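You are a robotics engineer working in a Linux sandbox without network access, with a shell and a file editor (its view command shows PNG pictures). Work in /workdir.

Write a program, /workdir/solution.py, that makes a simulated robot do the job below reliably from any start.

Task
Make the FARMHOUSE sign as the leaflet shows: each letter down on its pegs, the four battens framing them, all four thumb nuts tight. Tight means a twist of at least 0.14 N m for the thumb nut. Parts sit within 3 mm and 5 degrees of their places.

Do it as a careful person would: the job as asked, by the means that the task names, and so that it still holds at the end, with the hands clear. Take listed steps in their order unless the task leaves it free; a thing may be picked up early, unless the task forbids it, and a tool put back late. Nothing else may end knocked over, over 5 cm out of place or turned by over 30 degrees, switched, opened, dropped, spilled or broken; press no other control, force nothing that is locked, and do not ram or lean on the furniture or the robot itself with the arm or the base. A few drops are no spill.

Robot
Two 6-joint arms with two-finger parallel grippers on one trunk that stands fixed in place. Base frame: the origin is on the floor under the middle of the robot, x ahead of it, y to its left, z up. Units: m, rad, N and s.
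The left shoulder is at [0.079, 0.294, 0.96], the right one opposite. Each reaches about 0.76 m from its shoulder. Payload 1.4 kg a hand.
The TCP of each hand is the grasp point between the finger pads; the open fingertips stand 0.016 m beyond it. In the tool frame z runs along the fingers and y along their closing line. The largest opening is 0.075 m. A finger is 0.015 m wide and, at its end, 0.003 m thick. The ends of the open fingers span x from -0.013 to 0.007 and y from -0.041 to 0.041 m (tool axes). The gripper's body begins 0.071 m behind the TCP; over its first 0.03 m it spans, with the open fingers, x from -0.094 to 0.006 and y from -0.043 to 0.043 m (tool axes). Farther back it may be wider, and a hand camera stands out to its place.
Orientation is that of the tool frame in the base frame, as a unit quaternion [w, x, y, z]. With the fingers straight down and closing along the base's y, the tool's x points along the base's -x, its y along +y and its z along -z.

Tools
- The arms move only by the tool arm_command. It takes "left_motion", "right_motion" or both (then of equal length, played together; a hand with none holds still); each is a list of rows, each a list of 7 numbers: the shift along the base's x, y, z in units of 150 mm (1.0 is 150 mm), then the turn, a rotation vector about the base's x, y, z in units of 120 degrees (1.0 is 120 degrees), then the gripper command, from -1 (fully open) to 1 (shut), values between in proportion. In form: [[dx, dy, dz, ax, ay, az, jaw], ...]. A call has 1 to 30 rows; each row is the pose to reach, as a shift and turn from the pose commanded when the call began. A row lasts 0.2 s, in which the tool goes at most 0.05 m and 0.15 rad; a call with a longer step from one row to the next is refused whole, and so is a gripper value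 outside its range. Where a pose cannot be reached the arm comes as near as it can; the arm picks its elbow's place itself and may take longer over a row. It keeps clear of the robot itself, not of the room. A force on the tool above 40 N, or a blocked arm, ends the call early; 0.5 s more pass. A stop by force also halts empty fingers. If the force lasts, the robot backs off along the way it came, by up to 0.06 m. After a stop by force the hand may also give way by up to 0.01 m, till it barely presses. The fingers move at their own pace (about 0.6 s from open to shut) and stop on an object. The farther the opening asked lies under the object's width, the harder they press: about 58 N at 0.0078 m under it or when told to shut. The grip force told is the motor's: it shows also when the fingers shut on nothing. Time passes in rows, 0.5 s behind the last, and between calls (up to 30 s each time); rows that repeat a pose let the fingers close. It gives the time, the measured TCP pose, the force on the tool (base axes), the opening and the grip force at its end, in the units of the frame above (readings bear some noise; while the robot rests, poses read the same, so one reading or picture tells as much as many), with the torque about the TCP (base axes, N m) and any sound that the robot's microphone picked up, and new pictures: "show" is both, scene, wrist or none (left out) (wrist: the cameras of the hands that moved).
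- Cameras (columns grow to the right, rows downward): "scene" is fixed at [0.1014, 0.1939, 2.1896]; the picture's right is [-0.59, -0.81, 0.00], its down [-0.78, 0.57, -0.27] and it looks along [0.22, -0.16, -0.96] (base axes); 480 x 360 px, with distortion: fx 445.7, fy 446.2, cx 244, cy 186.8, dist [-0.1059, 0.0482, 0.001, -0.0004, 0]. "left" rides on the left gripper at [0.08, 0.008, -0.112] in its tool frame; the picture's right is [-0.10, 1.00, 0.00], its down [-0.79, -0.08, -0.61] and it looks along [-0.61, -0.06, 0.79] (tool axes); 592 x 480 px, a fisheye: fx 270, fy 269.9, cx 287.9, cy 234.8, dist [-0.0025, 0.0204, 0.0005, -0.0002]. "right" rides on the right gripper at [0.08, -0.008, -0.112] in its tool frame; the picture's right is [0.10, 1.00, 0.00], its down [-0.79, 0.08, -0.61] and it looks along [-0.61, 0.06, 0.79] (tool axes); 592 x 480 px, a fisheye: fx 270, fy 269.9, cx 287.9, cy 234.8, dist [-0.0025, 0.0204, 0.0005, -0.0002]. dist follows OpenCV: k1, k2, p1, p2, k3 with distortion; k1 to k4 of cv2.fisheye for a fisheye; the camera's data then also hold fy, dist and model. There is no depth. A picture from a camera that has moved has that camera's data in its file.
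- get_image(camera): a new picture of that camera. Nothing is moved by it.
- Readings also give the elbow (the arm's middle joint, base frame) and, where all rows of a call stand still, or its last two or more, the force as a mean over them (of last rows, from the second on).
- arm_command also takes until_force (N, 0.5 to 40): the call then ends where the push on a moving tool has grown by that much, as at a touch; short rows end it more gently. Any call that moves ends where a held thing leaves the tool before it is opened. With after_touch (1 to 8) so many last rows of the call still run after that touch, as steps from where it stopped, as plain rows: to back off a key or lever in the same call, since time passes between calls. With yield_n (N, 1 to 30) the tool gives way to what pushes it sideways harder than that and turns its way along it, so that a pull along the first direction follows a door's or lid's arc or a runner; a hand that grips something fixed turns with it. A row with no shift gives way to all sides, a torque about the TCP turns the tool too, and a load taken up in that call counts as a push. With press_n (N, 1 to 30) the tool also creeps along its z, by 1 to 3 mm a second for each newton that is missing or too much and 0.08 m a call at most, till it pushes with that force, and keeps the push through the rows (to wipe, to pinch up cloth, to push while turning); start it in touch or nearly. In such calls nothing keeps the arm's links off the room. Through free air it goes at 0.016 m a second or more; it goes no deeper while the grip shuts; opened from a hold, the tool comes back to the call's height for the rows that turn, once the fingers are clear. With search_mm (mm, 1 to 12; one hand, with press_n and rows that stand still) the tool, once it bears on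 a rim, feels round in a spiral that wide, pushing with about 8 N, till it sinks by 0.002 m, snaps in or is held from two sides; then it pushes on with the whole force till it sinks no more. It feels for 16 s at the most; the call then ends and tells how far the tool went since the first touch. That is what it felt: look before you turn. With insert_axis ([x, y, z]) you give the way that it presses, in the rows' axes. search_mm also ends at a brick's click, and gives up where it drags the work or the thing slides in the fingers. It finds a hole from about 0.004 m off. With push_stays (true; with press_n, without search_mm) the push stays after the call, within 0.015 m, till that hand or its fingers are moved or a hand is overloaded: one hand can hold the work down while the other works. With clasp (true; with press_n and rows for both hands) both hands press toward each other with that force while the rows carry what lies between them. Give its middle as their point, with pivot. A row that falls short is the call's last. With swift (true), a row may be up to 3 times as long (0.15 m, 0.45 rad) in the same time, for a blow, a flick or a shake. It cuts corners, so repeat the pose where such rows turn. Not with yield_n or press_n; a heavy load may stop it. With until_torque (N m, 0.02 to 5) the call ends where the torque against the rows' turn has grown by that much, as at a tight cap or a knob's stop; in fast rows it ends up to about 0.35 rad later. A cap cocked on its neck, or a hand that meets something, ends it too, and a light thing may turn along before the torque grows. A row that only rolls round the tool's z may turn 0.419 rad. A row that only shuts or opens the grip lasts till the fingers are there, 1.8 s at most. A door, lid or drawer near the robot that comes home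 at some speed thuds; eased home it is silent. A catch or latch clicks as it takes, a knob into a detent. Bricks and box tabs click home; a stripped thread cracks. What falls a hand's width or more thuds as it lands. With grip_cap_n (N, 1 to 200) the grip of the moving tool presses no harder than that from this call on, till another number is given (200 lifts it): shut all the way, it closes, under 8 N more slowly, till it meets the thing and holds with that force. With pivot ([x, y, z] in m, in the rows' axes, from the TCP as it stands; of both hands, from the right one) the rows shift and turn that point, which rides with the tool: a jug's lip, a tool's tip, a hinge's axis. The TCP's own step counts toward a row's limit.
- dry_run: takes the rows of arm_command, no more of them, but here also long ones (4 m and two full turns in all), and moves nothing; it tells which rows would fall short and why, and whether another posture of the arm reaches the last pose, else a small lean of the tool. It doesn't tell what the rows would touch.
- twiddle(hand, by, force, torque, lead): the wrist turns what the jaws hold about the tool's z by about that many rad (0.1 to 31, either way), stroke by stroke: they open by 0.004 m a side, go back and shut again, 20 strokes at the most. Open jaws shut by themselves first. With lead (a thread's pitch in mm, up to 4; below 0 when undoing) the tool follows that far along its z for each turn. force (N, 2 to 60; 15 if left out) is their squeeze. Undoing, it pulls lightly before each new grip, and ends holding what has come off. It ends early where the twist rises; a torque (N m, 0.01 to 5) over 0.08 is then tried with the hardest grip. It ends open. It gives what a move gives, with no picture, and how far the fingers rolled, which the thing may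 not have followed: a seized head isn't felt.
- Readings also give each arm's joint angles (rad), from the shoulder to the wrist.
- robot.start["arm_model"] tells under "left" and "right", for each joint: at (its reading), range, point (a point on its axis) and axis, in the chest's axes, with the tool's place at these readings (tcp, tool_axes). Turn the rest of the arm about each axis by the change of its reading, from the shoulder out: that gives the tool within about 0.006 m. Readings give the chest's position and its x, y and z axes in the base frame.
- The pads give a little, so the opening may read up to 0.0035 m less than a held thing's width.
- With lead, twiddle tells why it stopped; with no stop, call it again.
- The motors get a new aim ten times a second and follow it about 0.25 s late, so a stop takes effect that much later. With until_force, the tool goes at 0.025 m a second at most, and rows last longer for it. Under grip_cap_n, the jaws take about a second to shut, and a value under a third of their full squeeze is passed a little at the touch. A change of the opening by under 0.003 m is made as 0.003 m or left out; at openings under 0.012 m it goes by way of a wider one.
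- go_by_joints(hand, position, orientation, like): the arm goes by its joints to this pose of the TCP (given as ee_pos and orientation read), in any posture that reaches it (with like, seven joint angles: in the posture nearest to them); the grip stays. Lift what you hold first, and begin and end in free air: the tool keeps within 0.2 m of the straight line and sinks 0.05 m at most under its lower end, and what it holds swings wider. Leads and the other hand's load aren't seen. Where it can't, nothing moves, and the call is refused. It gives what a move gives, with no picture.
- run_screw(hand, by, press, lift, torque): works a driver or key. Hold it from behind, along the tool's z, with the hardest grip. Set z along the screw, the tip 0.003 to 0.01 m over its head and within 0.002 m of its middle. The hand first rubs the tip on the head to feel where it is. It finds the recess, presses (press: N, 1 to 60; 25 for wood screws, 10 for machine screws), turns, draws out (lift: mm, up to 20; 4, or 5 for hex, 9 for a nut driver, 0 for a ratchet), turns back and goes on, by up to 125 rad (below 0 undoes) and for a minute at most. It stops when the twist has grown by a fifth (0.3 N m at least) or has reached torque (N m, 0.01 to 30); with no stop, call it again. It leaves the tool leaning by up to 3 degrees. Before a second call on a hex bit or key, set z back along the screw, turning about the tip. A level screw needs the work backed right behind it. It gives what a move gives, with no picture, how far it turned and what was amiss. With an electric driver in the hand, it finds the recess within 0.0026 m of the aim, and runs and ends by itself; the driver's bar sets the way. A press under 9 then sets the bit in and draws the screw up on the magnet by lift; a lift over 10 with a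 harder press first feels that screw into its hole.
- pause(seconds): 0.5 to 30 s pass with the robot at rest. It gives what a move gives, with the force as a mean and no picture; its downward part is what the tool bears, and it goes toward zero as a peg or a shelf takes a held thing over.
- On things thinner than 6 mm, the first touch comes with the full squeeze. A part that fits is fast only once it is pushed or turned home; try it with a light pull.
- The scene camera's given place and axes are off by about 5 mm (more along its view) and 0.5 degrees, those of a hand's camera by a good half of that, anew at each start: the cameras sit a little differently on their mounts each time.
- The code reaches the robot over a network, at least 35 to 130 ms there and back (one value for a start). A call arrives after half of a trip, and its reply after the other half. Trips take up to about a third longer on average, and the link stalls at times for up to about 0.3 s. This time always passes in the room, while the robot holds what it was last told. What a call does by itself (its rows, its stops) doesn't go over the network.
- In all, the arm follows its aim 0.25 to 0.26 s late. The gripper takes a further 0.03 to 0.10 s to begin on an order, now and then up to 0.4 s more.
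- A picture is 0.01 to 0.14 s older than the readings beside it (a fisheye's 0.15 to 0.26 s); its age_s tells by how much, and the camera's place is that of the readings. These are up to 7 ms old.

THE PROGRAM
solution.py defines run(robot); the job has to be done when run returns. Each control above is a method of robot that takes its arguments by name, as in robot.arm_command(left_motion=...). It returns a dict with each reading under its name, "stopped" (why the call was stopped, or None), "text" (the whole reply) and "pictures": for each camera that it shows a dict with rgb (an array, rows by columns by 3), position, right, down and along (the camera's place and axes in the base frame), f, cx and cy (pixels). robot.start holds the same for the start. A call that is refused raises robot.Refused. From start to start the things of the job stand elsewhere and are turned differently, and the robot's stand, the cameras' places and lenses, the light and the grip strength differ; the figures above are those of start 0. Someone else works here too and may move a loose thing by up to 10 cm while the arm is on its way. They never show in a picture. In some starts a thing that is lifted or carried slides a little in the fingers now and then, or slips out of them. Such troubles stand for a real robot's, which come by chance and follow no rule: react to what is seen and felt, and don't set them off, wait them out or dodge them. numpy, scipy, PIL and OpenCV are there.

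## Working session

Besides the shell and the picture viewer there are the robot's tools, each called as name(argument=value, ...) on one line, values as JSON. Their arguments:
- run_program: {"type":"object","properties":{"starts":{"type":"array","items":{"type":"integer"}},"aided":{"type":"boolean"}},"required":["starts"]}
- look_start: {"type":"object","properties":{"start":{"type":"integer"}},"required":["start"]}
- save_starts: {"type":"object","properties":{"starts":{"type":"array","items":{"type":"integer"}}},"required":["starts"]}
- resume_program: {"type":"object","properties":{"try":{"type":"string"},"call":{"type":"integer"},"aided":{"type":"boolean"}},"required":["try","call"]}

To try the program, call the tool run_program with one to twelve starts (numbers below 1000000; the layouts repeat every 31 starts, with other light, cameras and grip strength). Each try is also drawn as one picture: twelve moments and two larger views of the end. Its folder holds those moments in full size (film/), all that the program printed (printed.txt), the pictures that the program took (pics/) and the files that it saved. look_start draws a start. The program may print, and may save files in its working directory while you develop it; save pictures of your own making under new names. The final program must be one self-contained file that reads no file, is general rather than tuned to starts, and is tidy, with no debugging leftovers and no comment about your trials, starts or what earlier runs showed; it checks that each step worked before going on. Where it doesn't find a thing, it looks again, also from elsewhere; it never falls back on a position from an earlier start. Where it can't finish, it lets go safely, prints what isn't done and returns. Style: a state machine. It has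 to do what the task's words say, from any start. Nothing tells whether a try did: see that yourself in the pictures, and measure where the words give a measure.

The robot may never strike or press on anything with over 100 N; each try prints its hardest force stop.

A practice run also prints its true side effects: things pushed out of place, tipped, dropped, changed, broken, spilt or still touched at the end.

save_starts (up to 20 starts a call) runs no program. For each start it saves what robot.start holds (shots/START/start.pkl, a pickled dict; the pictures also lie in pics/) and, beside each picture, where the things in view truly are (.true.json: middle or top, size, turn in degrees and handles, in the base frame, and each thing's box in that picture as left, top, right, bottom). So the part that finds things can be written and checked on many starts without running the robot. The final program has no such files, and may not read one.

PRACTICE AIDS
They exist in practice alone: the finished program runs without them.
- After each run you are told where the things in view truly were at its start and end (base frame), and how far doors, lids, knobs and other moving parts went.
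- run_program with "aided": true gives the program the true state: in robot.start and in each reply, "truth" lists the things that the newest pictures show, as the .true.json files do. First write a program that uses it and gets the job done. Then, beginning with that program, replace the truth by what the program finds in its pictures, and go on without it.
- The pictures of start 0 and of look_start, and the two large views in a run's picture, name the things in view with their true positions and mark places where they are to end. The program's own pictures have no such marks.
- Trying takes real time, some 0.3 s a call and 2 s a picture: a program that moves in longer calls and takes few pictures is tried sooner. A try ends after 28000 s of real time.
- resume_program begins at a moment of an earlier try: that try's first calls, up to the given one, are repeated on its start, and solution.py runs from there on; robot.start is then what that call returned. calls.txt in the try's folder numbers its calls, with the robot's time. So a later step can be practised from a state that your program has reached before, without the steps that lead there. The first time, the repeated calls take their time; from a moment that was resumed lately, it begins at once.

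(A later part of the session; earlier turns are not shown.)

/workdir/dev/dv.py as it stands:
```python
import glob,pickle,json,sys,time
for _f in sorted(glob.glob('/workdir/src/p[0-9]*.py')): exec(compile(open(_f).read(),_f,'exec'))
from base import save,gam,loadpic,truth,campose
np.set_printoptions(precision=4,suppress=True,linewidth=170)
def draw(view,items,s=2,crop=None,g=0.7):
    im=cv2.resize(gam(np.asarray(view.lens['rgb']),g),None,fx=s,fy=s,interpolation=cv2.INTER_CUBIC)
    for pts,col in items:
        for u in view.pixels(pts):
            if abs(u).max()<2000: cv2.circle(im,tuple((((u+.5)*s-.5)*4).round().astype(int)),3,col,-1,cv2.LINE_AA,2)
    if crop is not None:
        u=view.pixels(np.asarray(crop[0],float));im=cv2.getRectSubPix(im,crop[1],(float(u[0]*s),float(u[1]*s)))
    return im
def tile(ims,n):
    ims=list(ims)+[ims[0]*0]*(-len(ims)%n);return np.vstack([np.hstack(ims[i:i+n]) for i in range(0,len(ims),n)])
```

```bash
cd /workdir; cat src/p8*.py | tail -n +331; sed -n 300,326p src/p6*.py
```

```text
        worst = max(norm(miss, axis=1).max() for miss in misses.values())
        if coarse or worst > 5 * MM:
            self.body.move({arm: self.hover(arm, shift(*(slope * 4 * MM)) @ tips) for arm, slope in slopes.items()},
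                           0.003, free=len(self.grasps) == 1)
        elif worst > tolerance:
            paths = {}
            for arm, own in rates.items():
                wanted = np.r_[misses[arm].mean(0), wrap(yaw_of(tips) - yaw_of(pose))]
                wrist = np.r_[own[:2] - np.outer(slopes[arm][:2], own[2]), own[5:]][:, 3:]
                paths[arm] = [arm.joints + np.r_[0, 0, 0, np.linalg.solve(wrist, 0.8 * wanted)]]
            self.body.follow(paths, free=len(self.grasps) == 1)
        else:
            return True
        return False

    def hover(self, arm, pose):
        """The tool's pose for the held part at a pose; a batten with one end on its stud only swings about that."""
        if not self.pinned:
            return pose @ self.grasps[arm]
        way = self.holes(pose, arm)[0] - self.holes(self.plan.part.pose, arm)[0]
        return shift(0, *way[1:]) @ arm.tool

    def at_tips(self):
        """The tools' poses with the holes at the tips of their pins."""
        return self.tools_for(shift(z=ENGAGE[self.plan.part.shape.kind]) @ self.plan.goal)

    def press_on(self, arms, beyond=0.0):
        """Lowers the holes onto the tips and presses lightly."""
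        over, paths = self.at_tips(), {}
        for arm in arms:
            drop = min(over[arm][2, 3] - arm.tool[2, 3], -0.5 * MM) - beyond
            rate = arm.rates(self.holes(self.plan.part.pose, arm).mean(0))[2, 1]
            paths[arm] = list(np.linspace(arm.joints, arm.joints + np.eye(6)[1] * drop / rate, 4)[1:])
        self.body.follow(paths, push=PRESS)

    def all_pinned(self):
        """Notes the hands that have sunk below the tips."""
        self.pinned |= {arm for arm, tool in self.at_tips().items() if arm.tool[2, 3] < tool[2, 3] - 4.5 * MM}
        return len(self.pinned) == len(self.grasps)

    def insert(self):
        """Presses the holes onto their pins; a part that stands on the tips is stirred."""
        alone = len(self.grasps) == 1
        self.press_on(self.loose)
        for force in (1.5, 2.2) if self.plan.part.shape.kind == "letter" else (2.2,):
            if not self.all_pinned():
                self.body.stir(self.loose, force, 0.12 * force * alone)
        return self.retry if not self.all_pinned() else self.seat if alone else self.interlock

    def seat(self):
        """Pushes a part down along its pins, and eases it where it catches."""
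        (arm, home), = self.tools_for(self.plan.goal).items()
        for force in (0, 2, 3.2):
            if force:
                self.body.move({arm: shift(z=2 * MM) @ arm.tool}, 0.003, push=PRESS / 2)
                self.body.stir([arm], force)
            self.body.move({arm: home}, 0.004, push=PRESS)
            if arm.tool[2, 3] < home[2, 3] + ENGAGE[self.plan.part.shape.kind] / 3.5:
                return self.release
        self.pinned = set()
        return self.retry

    def interlock(self):
        """Pushes a long batten down between the short ones, bearing aside so that its laps clear their steps."""
        home, outward = self.tools_for(self.plan.goal), np.sign(self.plan.goal[1, 3])
        for along, across in ((0, 1.5), (0, 2.5), (2, 1.5), (-2, 1.5), (0, -1), (3, 2.5), (-3, 2.5)):
            self.body.move(home, 0.004, push=PRESS, bearing=(along, outward * across, 0))
            if all(arm.tool[2, 3] < tool[2, 3] + 4 * MM for arm, tool in home.items()):
                return self.release
            self.body.relax(home)
            self.body.move({arm: shift(z=3 * MM) @ arm.tool for arm in home}, 0.003, free=False)
        self.pinned = set()
        return self.retry

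    def engage(self):
        """Sets the nut over its stud. Where it comes to stand on the tip, that tells how it sits in the fingers."""
        cell, part = self.cell, self.plan.part
        (arm,) = self.grasps
        self.press_on([arm], 2 * MM)
        for force in (0, min(1.5 + 0.3 * self.attempts, 3)):
            if force:
                self.body.stir([arm], force)
            view = cell.locate(part, [arm], IN_HAND)[arm]
            miss = part.pose[:3, 3] - self.plan.place[:3, 3]
            if miss[2] < ENGAGE["nut"] - 2.5 * MM or self.pinned:
                self.grasps = {arm: inverse(cell.held[arm]) @ view.to_arm}
                return self.start_thread if norm(miss[:2]) < 4 * MM or self.pinned else self.retry
        if miss[2] > ENGAGE["nut"] - 0.8 * MM:
            sight = part.pose[:3, 3] - view.eye
            depth = max(ENGAGE["nut"] - miss[2], -8 * MM)
            cell.held[arm] = inverse(view.tool) @ shift(*(sight * depth / sight[2])) @ part.pose
        return self.retry

    def start_thread(self):
        """Gives the nut a first turn under a light push."""
        cell, plan = self.cell, self.plan
        (arm, grasp), = self.grasps.items()
        plan.part.pose, plan.part.place, plan.part.failures = plan.place, plan.place, 0
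        cell.held, cell.load = {}, None
        path = self.planner.swing(arm, plan.place, grasp, arm.tool[2, 3] - 3 * MM, NUT_YAW)
        self.body.follow({arm: path[::-1]}, free=False)
        self.body.relax([arm])
        return self.run_down

    def strokes(self, arm, part, turns, squeeze):
        """Turns a nut stroke by stroke, with a grip so light that it slips once the nut is seated."""
        path = self.planner.stroke(arm, part)
        for _ in range(max(round(turns * 2 * np.pi / max(path[-1][5] - path[0][5], 1)), 1)):
            self.body.stroke(arm, path, STROKE_OPENING, squeeze)
            if arm.opening < NUT.WIDTH - 5 * MM:
                raise Trouble("the thumb nut slipped out of the fingers")
        self.body.jaws({arm: STROKE_OPENING})
        return path

    def run_down(self):
        """Runs the nut down to just above the batten, so that the frame stays level for the other nuts."""
        (arm,) = self.grasps
        self.strokes(arm, self.plan.part, LOOSE_TURNS, 15)
        self.body.move({arm: shift(z=HOVER) @ arm.tool}, 0.01)
        self.cell.calibration.loosen_board(1 * MM)
        return self.choose

    def tighten(self):
        """Runs the next nut home and tightens it; each is gone over again once the others are tight."""
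        loose = [part for part in self.table.parts if part.shape is NUT and part.rounds < 2 and part.failures <= MOST_FAILURES]
        if not loose:
            return self.finish
        part = min(loose, key=lambda part: (part.rounds, part.place[0, 3] * (-1) ** part.rounds))
        self.plan = Plan(part, {}, part.place, part.place, 0)
        arm = max(self.cell.arms, key=lambda arm: arm.outward * part.place[0, 3])
        path, may_be_seated = self.planner.stroke(arm, part), part.rounds or part.failures
        start = arm.tool_at(path[:5][-1 if may_be_seated else 0])
        self.cell.travel({arm: shift(z=HOVER) @ start})
        self.body.jaws({arm: STROKE_OPENING})
        self.body.move({arm: start @ self.cell.see(arm).to_arm}, 0.007)
        for turns in (0 if may_be_seated else 1.9, 0.7, 1.3, 2):
            if turns:
                self.body.follow({arm: path[:1]}, free=False)
                path = self.strokes(arm, part, turns, 25)
                self.body.follow({arm: path[:5]}, free=False)
            if self.wrench(arm, part, max(-arm.twist, 0.11) + TWIST):
                part.rounds += 1
                break
        else:
            part.failures += 3
        self.body.move({arm: shift(z=HOVER) @ arm.tool}, 0.01)
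        self.cell.calibration.loosen_board(1 * MM)
        return self.tighten

    def wrench(self, arm, part, twist):
        """Turns a nut on with the hardest grip, in small steps; True if the wrist comes to bear that twist."""
        self.body.jaws({arm: 0.0})
        if arm.opening < NUT.WIDTH - 5 * MM:
            raise Lost(part) if part.failures > 3 else Trouble("the fingers missed the thumb nut")
        start, step = arm.q[5], 0.035
        while arm.twist < twist and start - arm.q[5] < 1.1 and step < 0.2:
            before = arm.q[5]
            turning = np.linalg.solve(arm.rates(part.place[:3, 3]), [0, 0, 0, 0, 0, -step])
            self.body.send({arm: [arm.command + turning] * 2})
            step = 0.035 + (before - arm.q[5]) * (1.5 if arm.twist < twist - TWIST / 2 else 0.6)
        reached = arm.twist >= twist
        self.body.relax([arm])
        self.body.jaws({arm: STROKE_OPENING})
        return reached

    def retry(self):
        """Lifts the holes that have not gone on back over the tips."""
        over = self.at_tips()
        self.body.move({arm: shift(z=12 * MM) @ over[arm] for arm in self.loose}, 0.005, free=False)
        self.attempts += 1
        if self.attempts > 7:
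            raise Trouble(f"the {self.plan.part.shape.name} does not go onto its pins")
        return self.align

    def release(self):
        """Lets go and draws the hands up."""
        cell, arms = self.cell, list(self.cell.held)
        self.body.relax(arms)
        self.body.jaws({arm: min(arm.opening + 8 * MM, FULL_OPENING) for arm in arms})
        cell.load.pose = self.plan.goal
        cell.load, cell.held = None, {}
        self.body.move({arm: shift(z=HOVER) @ arm.tool for arm in arms}, 0.01)
        return self.check

    def check(self):
        """Measures where the part has come to lie."""
        part, goal = self.plan.part, self.plan.goal
        part.failures += self.plan.place is None
        if part.shape is NUT:
            part.pose, part.inspected, part.laid_axis = resting(NUT, goal), False, goal[:3, 2]
            return self.choose
        on_studs = self.plan.place is not None and isinstance(part.shape, Batten)
        self.cell.locate(part, self.plan.holds, ON_STUDS if on_studs else LYING)
        self.cell.calibration.loosen_board(0.5 * MM)
        if self.plan.place is not None:
            misses = np.vstack([self.holes(part.pose, arm) - self.holes(goal, arm) for arm in self.plan.holds])
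            if norm(misses * [1, 1, 0.6], axis=1).max() > (2.5 + on_studs) * MM:
                raise Trouble(f"the {part.shape.name} is not down on its place")
            part.pose, part.place = goal, self.plan.place
        return self.choose

    def recover(self):
        """Frees the hands after a step that did not work."""
        cell = self.cell
        if self.plan:
            self.plan.part.failures += 1
            self.planner.tried += [(arm.side, aim) for arm, aim in self.aims.items()]
        self.aims = {}
        if cell.held and min(arm.opening for arm in cell.held) > 8 * MM:
            return self.put_back if self.origins else self.set_down
        return self.let_go

    def put_back(self):
        """Takes a part that is still in the fingers back to where it was picked up."""
        origins, self.origins = self.origins, {}
        self.body.move({arm: shift(z=HOVER) @ arm.tool for arm in origins}, 0.01, free=False)
        if len(origins) == 1:
            self.cell.travel({arm: shift(z=20 * MM) @ tool for arm, tool in origins.items()})
        else:
            self.body.move({arm: shift(z=HOVER + 20 * MM) @ tool for arm, tool in origins.items()}, free=False)
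        self.body.move({arm: shift(z=-2 * MM) @ tool for arm, tool in origins.items()}, 0.004, free=False)
        return self.let_go

    def set_down(self):
        """Lowers a part that cannot be taken back onto whatever lies under it."""
        cell = self.cell
        held, cell.held = cell.held, {}
        drop = MAT_Z - min(apply(arm.tool @ grasp, cell.load.shape.rim)[:, 2].min() for arm, grasp in held.items())
        self.body.move({arm: shift(z=drop) @ arm.tool for arm in held}, 0.005, free=False)
        return self.let_go

    def let_go(self):
        """Opens the fingers and draws the hands up; what they held has to be found again."""
        cell = self.cell
        busy = [arm for arm in cell.arms if arm not in cell.parked]
        if cell.load:
            cell.load.pose = frame(at=np.mean([arm.tool[:3, 3] for arm in busy], 0))
            cell.load.forget()
        cell.load, cell.held = None, {}
        for arm in busy:
            if arm.jaw > 0.9:
                self.body.relax([arm])
                self.body.jaws({arm: min(arm.opening + 10 * MM, FULL_OPENING)})
        for arm in busy:
            if arm.tool[2, 3] < 60 * MM:
                self.body.move({arm: shift(z=HOVER) @ arm.tool})
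        return self.choose

    def finish(self):
        """Clears the hands and tells what is not done."""
        for arm in self.cell.arms:
            self.cell.park(arm)
        left = [part.shape.name for part in self.table.parts if part.place is None or part.shape is NUT and not part.rounds]
        print("Not done: " + ", ".join(left) if left else "The sign is finished.")
        return None


def run(robot):
    job = Job(robot)
    job.run(job.wake)

    def crowding(self, part, goal, tool, width, give):
        """How cramped a hand is that puts a part down; give is how far the fingertips may reach below the ground."""
        points = apply(tool, hand_points(width + 5 * MM))
        gap = hand_gap(part, self.obstacles(part, goal), points)
        if gap < 0.5 * MM or height_above_ground(points + UP * give) < 0.5 * MM:
            return np.inf
        return max(4 - gap / MM, 0) ** 2 / 6

    def picks(self, part, pose, pitches=SCREWING_PITCHES):
        """For each team of arms, the holds that each of them can get, cheapest first."""
        shape = part.shape
        for team in [self.arms] if shape is LONG else [[arm] for arm in self.arms]:
            far = pitches is FETCHING_PITCHES and part.failures > 3 and 0.65 < norm(team[0].offset(pose[:3, 3])) < 0.78
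            for lean in BATTEN_LEANS if isinstance(shape, Batten) else FAR_NUT_LEANS if far else [0]:
                options = {}
                for arm in team:
                    holds = (holds_on_nut(pose, pitches[-2:] if far else pitches, lean) if shape is NUT
                             else self.holds(arm, shape, pose, lean))
                    costs = [(self.pick_cost(arm, part, pose, hold), hold) for hold in holds]
                    options[arm] = sorted((pair for pair in costs if np.isfinite(pair[0])), key=lambda pair: pair[0])
                if all(options.values()):
                    yield options
                    if max(own[0][0] for own in options.values()) < 0.6:
                        break

    @staticmethod
```

```bash
cd /workdir; cat src/p4*.py; cat dev/show.py
```

```text
# ---------------------------------------------------------------- finding the parts

CELL = 2 * MM
LYING = np.array([8 * MM, 8 * MM, 8 * MM, 0.25, 0.25, 0.25])
LYING_LONG = np.array([8 * MM, 8 * MM, 3 * MM, 0.1, 0.008, 0.05])
TEMPLATES = {}


def ramp(value, low, high):
    return np.clip((value - low) / (high - low), 0, 1)


def level_grid(view, z, around, reach):
    """The picture from above on a grid of CELL, with its axes and where it is in sight."""
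    steps = np.arange(-round(reach / CELL) * 2, round(reach / CELL) * 2) * CELL / 2
    rgb, seen = view.from_above(around[0] + steps, around[1] + steps, z)
    size = (len(steps) // 2,) * 2
    seen = cv2.resize(seen.astype(np.float32), size, interpolation=cv2.INTER_AREA) > 0.9
    steps = steps[::2] + CELL / 4
    return np.maximum(cv2.resize(rgb, size, interpolation=cv2.INTER_AREA), 0), seen, around[0] + steps, around[1] + steps


def templates(shape):
    """The inward directions along a shape's top outline, at every turn."""
    if shape.name not in TEMPLATES:
        edges = np.vstack([edges_along(at_height(loop, 0), TIN, 1.0, 0.0) for loop in shape.loops])
        half = int(shape.radius / CELL) + 2
        TEMPLATES[shape.name] = []
        for yaw in np.arange(0, 180 if shape.symmetric else 360, 10) * DEG:
            turned = moved(edges, flat(0, 0, 0, yaw))
            cells = np.rint(turned[:, :2] / CELL).astype(int) + half
            image = np.zeros((2 * half + 1, 2 * half + 1, 2), np.float32)
            np.add.at(image, (cells[:, 1], cells[:, 0]), np.c_[-turned[:, 4], turned[:, 3]] / len(edges))
            TEMPLATES[shape.name].append((yaw, image))
    return TEMPLATES[shape.name]


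def peaks(score, count, apart, least):
    score = score.copy()
    for _ in range(count):
        _, best, _, (column, row) = cv2.minMaxLoc(score)
        if best < least:
            return
        yield row, column
        cv2.circle(score, (column, row), apart, 0, -1)


def fit_lying(view, shape, pose, solids=()):
    """Fits a part that lies about level at a pose, or leans over an edge there."""
    pixel = norm(view.eye - pose[:3, 3]) / view.lens["f"]
    wide = float(np.clip(4 * MM / pixel, 4, 9))
    reaches = (wide, wide * 0.7, 3, 2, 2)
    best = view.fit(shape.edges, pose, LYING_LONG if shape is LONG else LYING, reaches, solids)
    if 0.4 < best.share < 0.88 and shape is not LONG:
        for angle in np.arange(0, 360, 60) * DEG:
            leaning = pose @ small([0, 0, 0, 0.3 * np.cos(angle), 0.3 * np.sin(angle), 0])
            fit = view.fit(shape.edges, pose, LYING, reaches, solids, start=leaning)
            if fit.count > best.count + 2:
                best = fit
    return best


def find_letters(view, names, mat, around, reach, tries=2):
    """Yields (name, fit) for what looks like one of these letters, lying face up."""
    top = mat + LETTER_HEIGHT * MM - 2 * MM
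    rgb, seen, xs, ys = level_grid(view, top, around, reach)
    r, g, b = cv2.split(rgb + 10)
    tin = ramp(b / g, 0.88, 1.0) * ramp(r / g, 0.82, 0.94) * ramp(r / g, 1.45, 1.25) * ramp(b, 35, 70) * seen
    image = cv2.GaussianBlur(np.log(b) + 0.5 * tin.astype(np.float32), (0, 0), 0.8)
    slope = np.dstack([cv2.Sobel(image, -1, 1, 0), cv2.Sobel(image, -1, 0, 1)]) / 8
    slope *= cv2.erode(seen.astype(np.uint8), np.ones((3, 3)))[..., None] / (norm(slope, axis=2, keepdims=True) + 0.05)
    likely = cv2.blur(tin, (21, 21)) > 0.12
    if not likely.any():
        return
    left, upper, width, height = cv2.boundingRect(likely.astype(np.uint8))
    for name in names:
        shape = LETTERS[name]
        half = len(templates(shape)[0][1]) // 2
        window = np.pad(slope, ((half, half), (half, half), (0, 0)))[upper:upper + height + 2 * half,
                                                                    left:left + width + 2 * half]
        scores = np.array([cv2.matchTemplate(window, image, cv2.TM_CCORR) for _, image in templates(shape)])
        scores *= likely[upper:upper + height, left:left + width]
        for row, column in peaks(scores.max(0), tries, 12, 0.28):
            yaw = templates(shape)[scores[:, row, column].argmax()][0]
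            pose = flat(xs[left + column], ys[upper + row], top - shape.height / 2, yaw)
            fit = fit_lying(view, shape, pose)
            if fit.share > 0.6 and fit.count > 0.45 * shape.size:
                yield name, fit


def find_battens(view, shape, mat, around, reach, yaws):
    """Yields fits for what looks like a batten of this shape, turned by one of the yaws."""
    middle = mat + shape.height / 2
    rgb, seen, xs, ys = level_grid(view, middle, around, reach)
    r, g, _ = cv2.split(rgb + 5)
    orange = ((2 * ramp(r / g, 1.18, 1.34) - 1) * seen).astype(np.float32)
    if (orange > 0.5).sum() < 300:
        return
    length = round(2 * shape.outline[:, 0].max() / CELL)
    margin = length // 2
    orange = np.pad(orange, margin)
    centre = (len(orange) - 1) / 2

    def total(image, along, across):
        return cv2.boxFilter(image, -1, (along, across), normalize=False, borderType=cv2.BORDER_CONSTANT)

    best, best_yaw = np.zeros_like(orange), np.zeros_like(orange)
    for yaw in yaws:
        spin = cv2.getRotationMatrix2D((centre, centre), yaw / DEG, 1)
        turned = cv2.warpAffine(orange, spin, orange.shape)
        caps = total(turned, length + 24, 7) - total(turned, length + 6, 7)
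        sides = total(turned, length, 29) - total(turned, length, 23)
        score = (total(turned, length - 4, 7) - 2 * caps - 0.5 * sides) / 7
        score = cv2.warpAffine(score, spin, orange.shape, flags=cv2.WARP_INVERSE_MAP)
        best_yaw[score > best] = yaw
        best = np.maximum(best, score)
    for _ in range(3):
        _, score, _, (column, row) = cv2.minMaxLoc(best)
        if score < (100 if shape is SHORT else 170):
            return
        pose = flat(xs[0] + (column - margin) * CELL, ys[0] + (row - margin) * CELL, middle, best_yaw[row, column])
        span = 2 * margin * pose[:2, 0]
        cv2.line(best, np.int32([column, row] - span), np.int32([column, row] + span), 0, 25)
        fit = max((fit_lying(view, shape, pose @ shift(slide * MM)) for slide in (0, -6, 6)), key=lambda f: f.count)
        if fit.share > 0.75 and hole_contrast(view, shape, fit.pose) > (0.3 if shape is LONG else 0.2):
            yield fit
        elif shape is LONG and fit.share > 0.4:
            near_end = view.fit(shape.close_edges, fit.pose, LYING, (3, 2, 2)).pose
            fits = [view.fit(shape.close_edges, pose, LYING, (6, 4, 2, 2)) for pose in lengthwise(near_end)]
            yield max((Fit(fit.pose, fit.share, fit.count // 4) for fit in fits if hole_contrast(view, shape, fit.pose) > 0.6),
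                      key=lambda fit: fit.share, default=Fit(near_end))


def hole_contrast(view, shape, pose, unseen=0.0):
    """How much the colour where a batten's hole should be differs from all around it."""
    contrasts = []
    for x, y in shape.holes / MM:
        spots = apply(pose, at_height([(x, y)] + arc(x, y, 6, 0, 360, 8)[:-1], shape.lap_top) * MM)
        if view.shows(spots).all():
            colours = np.log(np.maximum(sample(view.rgb, view.pixels(spots)[:, None])[:, 0], 0) + 10)
            contrasts.append(norm(colours[1:] - colours[0], axis=1).min())
    return max(contrasts, default=unseen)


def lengthwise(pose):
    """Poses along a batten's length: its long edges agree anywhere, only its ends and holes tell."""
    return [pose @ shift(slide * MM) for slide in sorted(range(-42, 43, 6), key=abs)]


def fit_nut(view, pose, solids=(), reaches=(8, 5, 3, 2, 2)):
    """Fits a nut that lies about as at a pose."""
    rolls = 0.15 if 20 * DEG < tilt_of(pose) < 160 * DEG else 0.01
    level = frame(at=pose[:3, 3])
    turned = inverse(level) @ pose
    fit = view.fit(lambda eye: moved(NUT.edges(eye @ turned[:3, :3]), turned), level,
                   [7 * MM, 7 * MM, 1.8 * MM, 0.02, 0.02, rolls], reaches, solids)
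    fit.pose = fit.pose @ turned
    return fit


def fit_nut_nearby(view, pose, solids=()):
    """Fits a nut at a pose or at the darkest round spot near it; its top may shine, so also above that spot."""
    centre = pose[:3, 3]
    ahead = unit(view.eye - centre)
    right = unit(np.cross(UP, ahead) + 1e-9)
    steps, above = np.arange(-34, 35) * MM, np.cross(ahead, right)
    points = centre + steps[:, None] * right + steps[:, None, None] * above
    radii = np.hypot(*np.mgrid[-15:16, -15:16])
    around, within = np.abs(radii - 14) < 1.5, radii < 9.5
    score = cv2.matchTemplate(np.log(np.maximum(sample(view.level, view.pixels(points)), 15)),
                              np.float32(around / around.sum() - within / within.sum()), cv2.TM_CCORR)
    column, row = cv2.minMaxLoc(score)[3]
    spots = points[row + 15, column + 15] + np.outer([0, 3 * MM, 6 * MM], above)
    spots += (spots - view.eye) * (centre[2] - spots[:, 2:]) / (spots - view.eye)[:, 2:]
    return max((fit_nut(view, frame(pose[:3, :3], at), solids, (6, 4, 3, 2, 2)) for at in (centre, *spots)),
               key=lambda fit: fit.closeness)


def fit_nut_all_ways(view, centre, solids=()):
    """Fits a nut near a point in each of the ways in which it can lie."""
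    centre = fit_nut_nearby(view, frame(at=centre), solids).pose[:3, 3]
    return [fit_nut(view, frame(turn(UP * yaw) @ turn([0, tilt, 0]), centre), solids, (5, 3, 2, 2))
            for tilt in NUT.TILTS for yaw in ([0] if tilt in (0, np.pi) else np.arange(0, 360, 20) * DEG)]


def nut_likeness(view, fit):
    """How well a fit explains a nut: its outline is close, and each of its faces is evenly shaded."""
    rings = [view.pixels(apply(fit.pose, ring * MM)) for ring in NUT.rings]
    corner = np.vstack(rings).min(0) - 3
    columns, rows = (np.vstack(rings).max(0) + 3 - corner).astype(int)
    grid = np.dstack(np.meshgrid(np.arange(columns), np.arange(rows)))
    shade = np.log(np.maximum(sample(view.rgb, grid + corner).mean(2), 0) + 15)
    faces = [rings[:1], rings[1:2]] + [rings[index:index + 2] for index in range(1, 5)] + [rings[5:]]
    labels = np.zeros((rows, columns), np.uint8)
    for label, face in list(enumerate(faces, 1))[::1 if apply(inverse(fit.pose), view.eye)[2] > 0 else -1]:
        cv2.fillConvexPoly(labels, cv2.convexHull(np.int32((np.vstack(face) - corner) * 16)), label, shift=4)
    inner = cv2.erode(labels, np.ones((7, 7))) > 0
    terms = (labels[inner][:, None] == np.arange(1, 8))[:, :, None] * np.c_[grid[inner], np.ones(inner.sum())][:, None]
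    terms = terms.reshape(-1, 21)
    rest = shade[inner] - terms @ np.linalg.lstsq(terms, shade[inner], rcond=None)[0]
    return fit.closeness - 0.3 * np.log(np.sqrt(np.sum(rest ** 2) / (inner.sum() + 1)) + 0.01)


def find_nuts(view, mat, around, reach):
    """Yields fits for round black things of a nut's size."""
    rgb, seen, xs, ys = level_grid(view, mat + 6 * MM, around, reach)
    r, g, b = cv2.split(rgb + 5)
    ground = ((b < 0.95 * g) & (r < 1.3 * g) & (g > 60) & seen).astype(np.float32)
    ground_near = cv2.blur(ground, (25, 25))
    level = cv2.blur(g * ground, (25, 25)) / (ground_near + 1e-3)
    dark = (np.maximum(r, g) < np.where((r > 0.93 * g) & (b > 0.86 * g), 0.8, 0.55) * level) & seen & (ground_near > 0.3)
    dark = cv2.morphologyEx(dark.astype(np.uint8), cv2.MORPH_OPEN, cv2.getStructuringElement(cv2.MORPH_ELLIPSE, (7, 7)))
    _, _, stats, centres = cv2.connectedComponentsWithStats(dark)
    for (*_, area), (column, row) in zip(stats[1:], centres[1:]):
        if 50 < area < 330:
            pose = resting(NUT, shift(xs[0] + column * CELL, ys[0] + row * CELL, mat + 6 * MM), view.eye)
            fit = fit_nut(view, pose)
            if 0.35 < fit.share < 0.8:
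                fit = max(fit_nut_all_ways(view, pose[:3, 3]), key=lambda fit: fit.share)
            if fit.share > 0.6 and fit.count > 20:
                yield fit


def fit_board(view, doubt, reaches, solids=(), landmarks=()):
    """Fits the tool's pose to the board and to (shape, pose) landmarks on it.

    The doubt is the covariance of that pose in the tool's axes.
    """
    def edges(eye):
        return np.vstack([board_edges(eye), post_edges(PEGS, PEG_RADIUS, 4 * MM, 11 * MM, BRASS, eye),
                          post_edges(STUDS, STUD_RADIUS, 3 * MM, 26 * MM, ANY, eye)])

    rows = [view.visible_edges(edges, np.eye(4), solids)]
    for shape, pose in landmarks:
        others = [solid for solid in solids if solid[1] is not pose]
        rows.append(moved(view.visible_edges(shape.edges, pose, others)[::2], pose))
    rows = np.vstack(rows)
    on_rim = (np.abs(rows[:, 2]) < MM) & (np.abs(rows[:, :2]) > BOARD.outline.max(0) - MM).any(1)
    rows[on_rim & (rows[:, 6] == ORANGE), 6] = DIM
    fit = view.align(moved(rows, inverse(view.tool)), inverse(view.mount), np.linalg.inv(doubt), reaches)
    fit.pose = view.tool @ inverse(view.mount @ fit.pose)
    return fit


def find_board(view, height):
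    """The board's pose from its dark shape on the mat and its print, or None; the view is in the base frame."""
    cell = 4 * MM
    along, across = np.arange(-0.6, 0.6, cell), np.arange(-0.3, 0.3, cell)
    middle = np.array([view.eye[0] + 0.15, 0])
    width, length = round(BOARD_WIDTH * MM / cell), round(BOARD_LENGTH * MM / cell)
    rgb, seen = view.from_above(middle[0] + across, middle[1] + along, height)
    r, g, _ = cv2.split(np.maximum(rgb, 1))
    dark = (ramp(g / np.percentile(g[seen], 70), 0.75, 0.5) * ramp(r / g, 1.9, 1.6) - 0.5) * seen
    maps = np.dstack([dark, ramp(r / g, 1.1, 1.0) * ramp(g, 40, 70) * seen]).astype(np.float32)
    yaws, scores = np.arange(-12, 13, 2) * DEG, []
    for yaw in yaws:
        spin = cv2.getRotationMatrix2D((len(across) / 2, len(along) / 2), yaw / DEG, 1)
        turned = cv2.warpAffine(maps, spin, dark.shape[::-1])
        inner = cv2.boxFilter(turned, -1, (width, length), normalize=False)
        ring = cv2.boxFilter(turned, -1, (width + 8, length + 16), normalize=False) - inner
        scores.append(inner[..., 0] - inner[..., 1] + ring[..., 1] - ring[..., 0])
    scores = np.array(scores)
    loose = np.array([0.03, 0.03, 0.01, 0.04, 0.04, 0.1])
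    for row, column in peaks(scores.max(0), 3, width // 2, 1):
        yaw = yaws[scores[:, row, column].argmax()]
        guess = flat(*(middle + turn(UP * yaw)[:2, :2] @ [across[column], along[row]]), height, yaw - np.pi / 2)
        for slide in (0, 12, -12, 24, -24, 36, -36, 48, -48, 60, -60):
            fit = view.fit(board_rim, guess @ shift(slide * MM), loose, (8, 8, 8, 5, 3))
            fit = view.fit(board_edges, fit.pose, loose, (8, 6, 4, 2, 2))
            if fit.share > 0.8 and fit.count > 300:
                return fit.pose
    return None


def colour_gains(view):
    """Gains that give the mat beside the board its usual colour, or None."""
    spots = [(x, y) for x in np.arange(-0.3, 0.3, 0.01) for y in (-0.085, -0.078, 0.078)]
    spots = at_height(spots, MAT_Z)
    spots = spots[view.shows(spots)]
    if len(spots) < 30:
        return None
    colours = sample(view.rgb, view.pixels(spots)[:, None])[:, 0] + 1
    return np.array([0.8, 1, 0.89]) / np.median(colours / colours[:, 1:2], axis=0)


from dv import *
from harness import SH,mm
def load(run):
    d=sorted(glob.glob('/workdir/runs/'+run+'*'))[0];L,C=pickle.load(open(d+'/log.pkl','rb'));return d,{e['n']:e for e in L},{c[0]:c for c in C}
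def view(run,n,cache={}):
    if run not in cache:
        d,L,C=load(run);fs=sorted(f for f in glob.glob(d+'/pics/*.png') if not os.path.basename(f).startswith('000'));fs.sort(key=lambda f:int(os.path.basename(f).split('_')[0]))
        ns=[k for k,c in sorted(C.items()) if c[1]=='get_image'];cache[run]=(d,L,dict(zip(ns,fs[-len(ns):])))
    d,L,F=cache[run];e=L[n];c=loadpic(F[n]);v=View(c,e['tool'],e['mount'],e['opening'],np.ones(3) if e['gains'] is None else e['gains']);return v,e
import os
def overlay(run,n,s=3,size=(480,400),at=(0,0,0.0),dots=True,g=0.7):
    v,e=view(run,n);it=[]
    for name,p0,p in e['fits'][-1:] if dots==1 else e['fits'] if dots else []:
        sh=SH[name];P=p if p is not None else p0
        ed=v.visible_edges(sh.close_edges,P);it.append((apply(P,ed[:,:3]),(0,255,0) if p is not None else (255,0,0)))
    im=draw(v,it,s,(apply(v.tool,np.array(at)),size) if size else None,g);cv2.putText(im,str(n),(5,20),0,.7,(255,255,0),2);return im
if __name__=='__main__':
    ims=[];s=3;size=(480,400);dots=1;run=None;at=(0,0,0.);cols=4;g=.7
    for a in sys.argv[1:]:
        if '=' in a: exec(a)
        elif '_' in a: run=a
        else: ims.append(overlay(run,int(a),s,size,at,dots,g))
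    save('o',tile(ims,min(cols,len(ims))))
```

```bash
cd /workdir; awk -v a=130 -v b=260 '/^[a-z_]+ [0-9]+ t/{n=$2} n>=a&&n<=b' runs/034_start140/trace.txt | cut -c1-230 | head -120; echo ......; awk -v a=165 -v b=260 '/^[a-z_]+ [0-9]+ t/{n=$2} n>=a&&n<=b' runs/034_start146/trace.txt | cut -c1-230 | head -120
```

```text
check 130 t194 rt474 
  see 131 r 0.95/972 (0.2,-0.1,0.4) o52.9
    fit O 0.98/129 (-0.0,-0.8,0.4) (0.2,-0.8,0.2) tilt0.3
choose 131 t194 rt477 
vet 131 t194 rt477 
approach 136 t197 rt484 R  cost1.3 at(-353,-168,-2) yaw-93 tilt0 left w44 o60 p20 l0
  see 139 l 0.94/354 (-0.1,1.6,0.8) o59.9
    fit R 0.94/147 (1.3,-0.8,-1.6) (1.1,-0.5,-1.3) tilt0.6
  see 141 l 0.95/289 (-0.1,0.1,-0.2) o59.9
    fit R 0.90/142 (0.2,0.4,0.2) (0.3,0.2,-0.1) tilt0.5
grip 142 t208 rt505 
    move 144 (0.7,-1.2,-0.7) F[0.5, 1.2, -4.8]
carry 144 t211 rt518 
  see 145 l 0.95/326 (-0.4,0.6,-0.3) o43.1
    fit R none
!! Lost the R does not show where it should be 145
PRINT carry: the R does not show where it should be
recover 145 t211 rt522 
put_back 145 t211 rt522 
let_go 148 t218 rt541 
choose 151 t222 rt554 
seek 151 t222 rt554 
  see 154 l 0.93/326 (0.3,1.9,-0.7) o53.2
choose 154 t228 rt564 
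vet 154 t228 rt564 
approach 158 t228 rt566 R  cost2.8 at(-353,-170,-6) yaw-93 tilt19 left w58 o69 p7 l3
  see 161 l 1.00/84 (-0.2,0.4,0.4) o69.2
    fit R 0.95/149 (0.6,-2.3,3.5) (0.3,-1.7,2.8) tilt16.3
  see 163 l 1.00/14 (0.3,0.2,0.3) o69.2
    fit R 0.95/149 (-0.7,0.1,-1.1) (-0.6,-0.3,-0.3) tilt17.0
grip 164 t236 rt580 
    move 166 (-0.5,-0.5,-0.9) F[0.5, -1.6, -4.7]
carry 166 t239 rt587 
  see 167 l 1.00/52 (0.2,-0.1,0.0) o57.1
    fit R 0.92/128 (-0.2,-0.0,0.0) (-0.2,0.0,0.1) tilt17.2
!! Trouble the move ended early: stopped in row 8 (left hand): the held thing left the tool; the commanded pose is now the measured one 168
PRINT carry: the move ended early: stopped in row 8 (left hand): the held thing left the tool; the commanded pose is now the measured one
recover 168 t242 rt597 
let_go 168 t242 rt597 
choose 170 t245 rt601 
seek 170 t245 rt601 
  see 174 l 0.93/231 (1.1,0.5,-1.0) o10.1
  see 176 l 0.96/469 (0.9,-1.0,1.1) o10.1
  see 179 l 0.94/231 (-0.4,-0.2,-1.4) o10.1
survey 179 t263 rt633 
  see 184 r 0.99/531 (-0.0,-0.9,-0.1) o52.9
  see 186 r 0.97/758 (-0.7,0.9,0.8) o52.9
  see 188 r 0.98/204 (-1.3,0.4,1.0) o52.9
  see 190 r 0.97/228 (0.8,-0.3,0.9) o52.9
  see 192 r 0.90/9 (-0.0,0.5,0.2) o52.9
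  see 194 r 0.91/307 (1.1,1.2,2.2) o52.9
  see 197 l 0.98/460 (-0.1,-0.4,-1.7) o10.1
  see 199 l 0.96/604 (-0.3,0.3,-0.1) o10.1
  see 201 l 0.98/158 (1.0,0.7,1.4) o10.1
  see 203 l 0.96/131 (0.7,0.2,1.9) o10.1
  see 205 l 0.00/0 (0.0,0.0,-0.0) o10.1
  see 207 l 0.87/803 (-0.4,-1.1,0.3) o10.1
  see 210 r 0.00/0 (-0.0,0.0,-0.0) o52.9
  see 212 r 0.00/0 (0.0,0.0,-0.0) o52.9
  see 214 r 0.94/50 (-0.7,0.8,0.7) o52.9
  see 216 r 0.96/811 (0.5,0.3,-0.0) o52.9
  see 218 r 0.87/846 (0.1,-1.1,0.5) o52.9
  see 221 l 0.00/0 (0.0,0.0,-0.0) o10.1
  see 223 l 0.00/0 (0.0,0.0,-0.0) o10.1
  see 225 l 0.95/147 (0.7,0.3,2.0) o10.1
  see 227 l 0.98/937 (-0.6,-1.2,-0.6) o10.1
  see 229 l 0.94/311 (-0.1,-0.7,-0.6) o10.1
choose 229 t367 rt825 
seek 229 t367 rt825 
survey 229 t367 rt825 
  see 233 r 0.97/322 (0.4,0.2,0.4) o52.9
  see 235 r 0.99/141 (-0.5,0.6,0.2) o52.9
  see 237 r 0.96/427 (-0.3,1.0,-0.1) o52.9
  see 240 r 1.00/28 (-0.2,-0.5,0.0) o52.9
  see 242 r 0.98/183 (0.8,-0.5,1.5) o52.9
  see 245 r 0.94/373 (1.5,-1.3,-0.5) o52.9
  see 249 l 0.97/431 (-0.8,-0.2,-1.4) o10.1
  see 251 l 1.00/56 (0.7,-0.6,0.2) o10.1
  see 253 l 0.97/536 (-1.6,0.5,0.5) o10.1
  see 255 l 0.93/436 (-0.6,-0.5,2.3) o10.1
  see 257 l 0.98/173 (0.9,-0.3,0.5) o10.1
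  see 259 l 0.93/956 (0.5,-2.2,0.9) o10.1
  see 262 r 0.94/31 (-0.0,0.3,0.2) o52.9
  see 264 r 0.00/0 (0.0,0.0,-0.0) o52.9
  see 266 r 0.99/211 (1.0,1.2,0.0) o52.9
  see 268 r 0.96/696 (-1.7,-2.2,-1.0) o52.9
  see 270 r 0.96/945 (-0.1,0.5,0.2) o52.9
  see 273 l 0.90/451 (0.9,-0.1,1.7) o10.1
  see 275 l 0.92/48 (0.6,0.0,0.9) o10.1
  see 277 l 0.97/280 (0.1,0.4,0.4) o10.1
  see 279 l 0.97/483 (-0.7,-0.1,-1.7) o10.1
  see 281 l 0.96/430 (-0.7,-0.4,-1.0) o10.1
......
approach 166 t247 rt648 F  cost0.7 at(-166,-125,-2) yaw2 tilt0 left w58 o74 p-0 l-0
  see 169 l 0.96/322 (-0.6,-1.2,-0.7) o74.1
    fit F 0.92/123 (-0.4,0.0,0.2) (-0.6,0.1,-0.1) tilt1.7
  see 171 l 0.97/296 (-0.9,-0.1,-0.6) o74.1
    fit F 0.94/126 (0.1,0.2,-0.5) (-0.3,0.4,0.2) tilt2.5
grip 172 t257 rt668 
    move 174 (-0.4,-0.4,-1.7) F[1.2, 1.1, -5.3]
carry 174 t260 rt679 
  see 175 l 0.95/327 (0.2,0.1,-0.2) o57.3
    fit F 0.94/102 (-0.9,-0.1,1.8) (0.0,-0.7,0.5) tilt1.5
align 176 t263 rt689 
  see 177 l 0.85/193 (1.5,0.9,0.4) o57.3
    fit F 0.84/91 (-1.2,-0.1,26.4) (-1.3,-0.1,26.3) tilt0.5
  see 179 l 0.84/182 (0.5,0.2,-0.1) o57.3
    fit F none
!! Lost the F does not show where it should be 179
PRINT align: the F does not show where it should be
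recover 179 t265 rt701 
put_back 179 t265 rt701 
let_go 182 t272 rt724 
choose 185 t277 rt737 
seek 185 t277 rt737 
  see 187 l 0.97/360 (-0.1,-0.7,0.2) o67.4
choose 187 t280 rt744 
vet 187 t280 rt744 
approach 191 t280 rt746 F  cost1.4 at(-170,-130,-2) yaw2 tilt0 left w58 o74 p10 l0
  see 194 l 0.94/342 (-0.3,-0.6,-0.3) o74.3
    fit F 0.94/126 (0.5,-0.0,-0.7) (0.6,-0.1,-0.6) tilt0.2
  see 196 l 0.96/318 (0.3,-0.1,-0.3) o74.3
    fit F 0.97/130 (0.4,0.2,-0.2) (0.2,0.3,-0.1) tilt1.5
grip 197 t289 rt761 
    move 199 (0.2,-1.2,-0.9) F[1.1, 1.1, -5.1]
carry 199 t292 rt773 
  see 200 l 0.95/341 (-0.4,0.2,0.2) o57.1
    fit F 0.92/102 (-0.1,0.1,2.1) (1.1,-0.6,1.8) tilt1.0
align 201 t295 rt783 
  see 202 l 0.93/211 (1.3,0.7,0.2) o57.1
    fit F 0.95/105 (1.0,0.6,23.7) (0.5,0.9,24.4) tilt0.8
  see 204 l 0.90/205 (-0.3,-0.1,-0.6) o57.1
    fit F 0.93/102 (0.4,1.4,19.1) (0.3,1.5,18.8) tilt0.4
  see 206 l 0.92/206 (-0.1,0.3,-0.0) o57.1
    fit F 0.95/104 (-0.3,1.7,18.5) (-0.1,1.5,18.1) tilt0.6
insert 206 t298 rt795 
    move 207 (1.0,0.9,-3.9) F[0.2, 0.5, 3.2]
seat 208 t304 rt822 
    move 209 (0.2,-0.2,0.2) F[-1.3, 0.0, 9.5]
release 209 t306 rt834 
check 212 t310 rt846 
  see 213 l 0.90/229 (0.0,0.5,1.3) o65.1
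    fit F 0.99/132 (0.1,-0.4,0.0) (0.2,-0.4,-0.3) tilt1.2
choose 213 t310 rt848 
vet 213 t310 rt849 
approach 218 t315 rt857 E  cost2.1 at(411,-167,-1) yaw75 tilt19 right w58 o74 p6 l5
  see 221 r 0.36/216 (1.0,-1.1,-1.9) o73.9
    fit E none
!! Lost the E does not show where it should be 221
PRINT approach: the E does not show where it should be
recover 221 t320 rt868 
let_go 221 t320 rt868 
choose 222 t323 rt872 
seek 222 t323 rt872 
  see 224 r 0.27/155 (-1.4,6.6,0.3) o73.9
choose 224 t326 rt879 
vet 224 t326 rt879 
approach 228 t326 rt881 E  cost2.1 at(411,-167,1) yaw75 tilt19 right w58 o74 p6 l5
  see 231 r 0.39/237 (-3.0,4.2,3.3) o73.9
    fit E none
!! Lost the E does not show where it should be 231
PRINT approach: the E does not show where it should be
recover 231 t331 rt892 
let_go 231 t331 rt892 
choose 232 t334 rt896 
seek 232 t334 rt896 
  see 234 r 0.94/531 (0.5,0.6,0.6) o73.9
choose 234 t337 rt904 
vet 234 t337 rt904 
approach 238 t337 rt906 E  cost2.1 at(412,-167,1) yaw75 tilt19 right w58 o74 p6 l5
  see 241 r 0.69/410 (-0.6,-0.5,0.1) o73.9
    fit E none
!! Lost the E does not show where it should be 241
PRINT approach: the E does not show where it should be
recover 241 t342 rt916 
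let_go 241 t342 rt916 
choose 242 t345 rt920 
seek 242 t345 rt920 
  see 244 r 0.95/547 (0.4,1.2,-0.1) o73.9
choose 244 t347 rt927 
vet 244 t347 rt928 
approach 248 t347 rt929 E  cost2.1 at(411,-167,0) yaw75 tilt18 right w58 o74 p6 l5
  see 251 r 0.74/455 (-0.9,-0.6,-0.6) o73.9
    fit E none
!! Lost the E does not show where it should be 251
PRINT approach: the E does not show where it should be
recover 251 t352 rt939 
let_go 251 t352 rt939 
choose 252 t355 rt944 
seek 252 t355 rt944 
  see 254 r 0.95/547 (0.4,0.2,-0.3) o73.9
choose 254 t358 rt952 
vet 254 t358 rt952 
approach 258 t358 rt954 E  cost2.1 at(411,-167,1) yaw75 tilt19 right w58 o74 p6 l6
  see 261 r 0.77/497 (-0.4,-0.7,-0.2) o73.9
    fit E none
!! Lost the E does not show where it should be 261
PRINT approach: the E does not show where it should be
```

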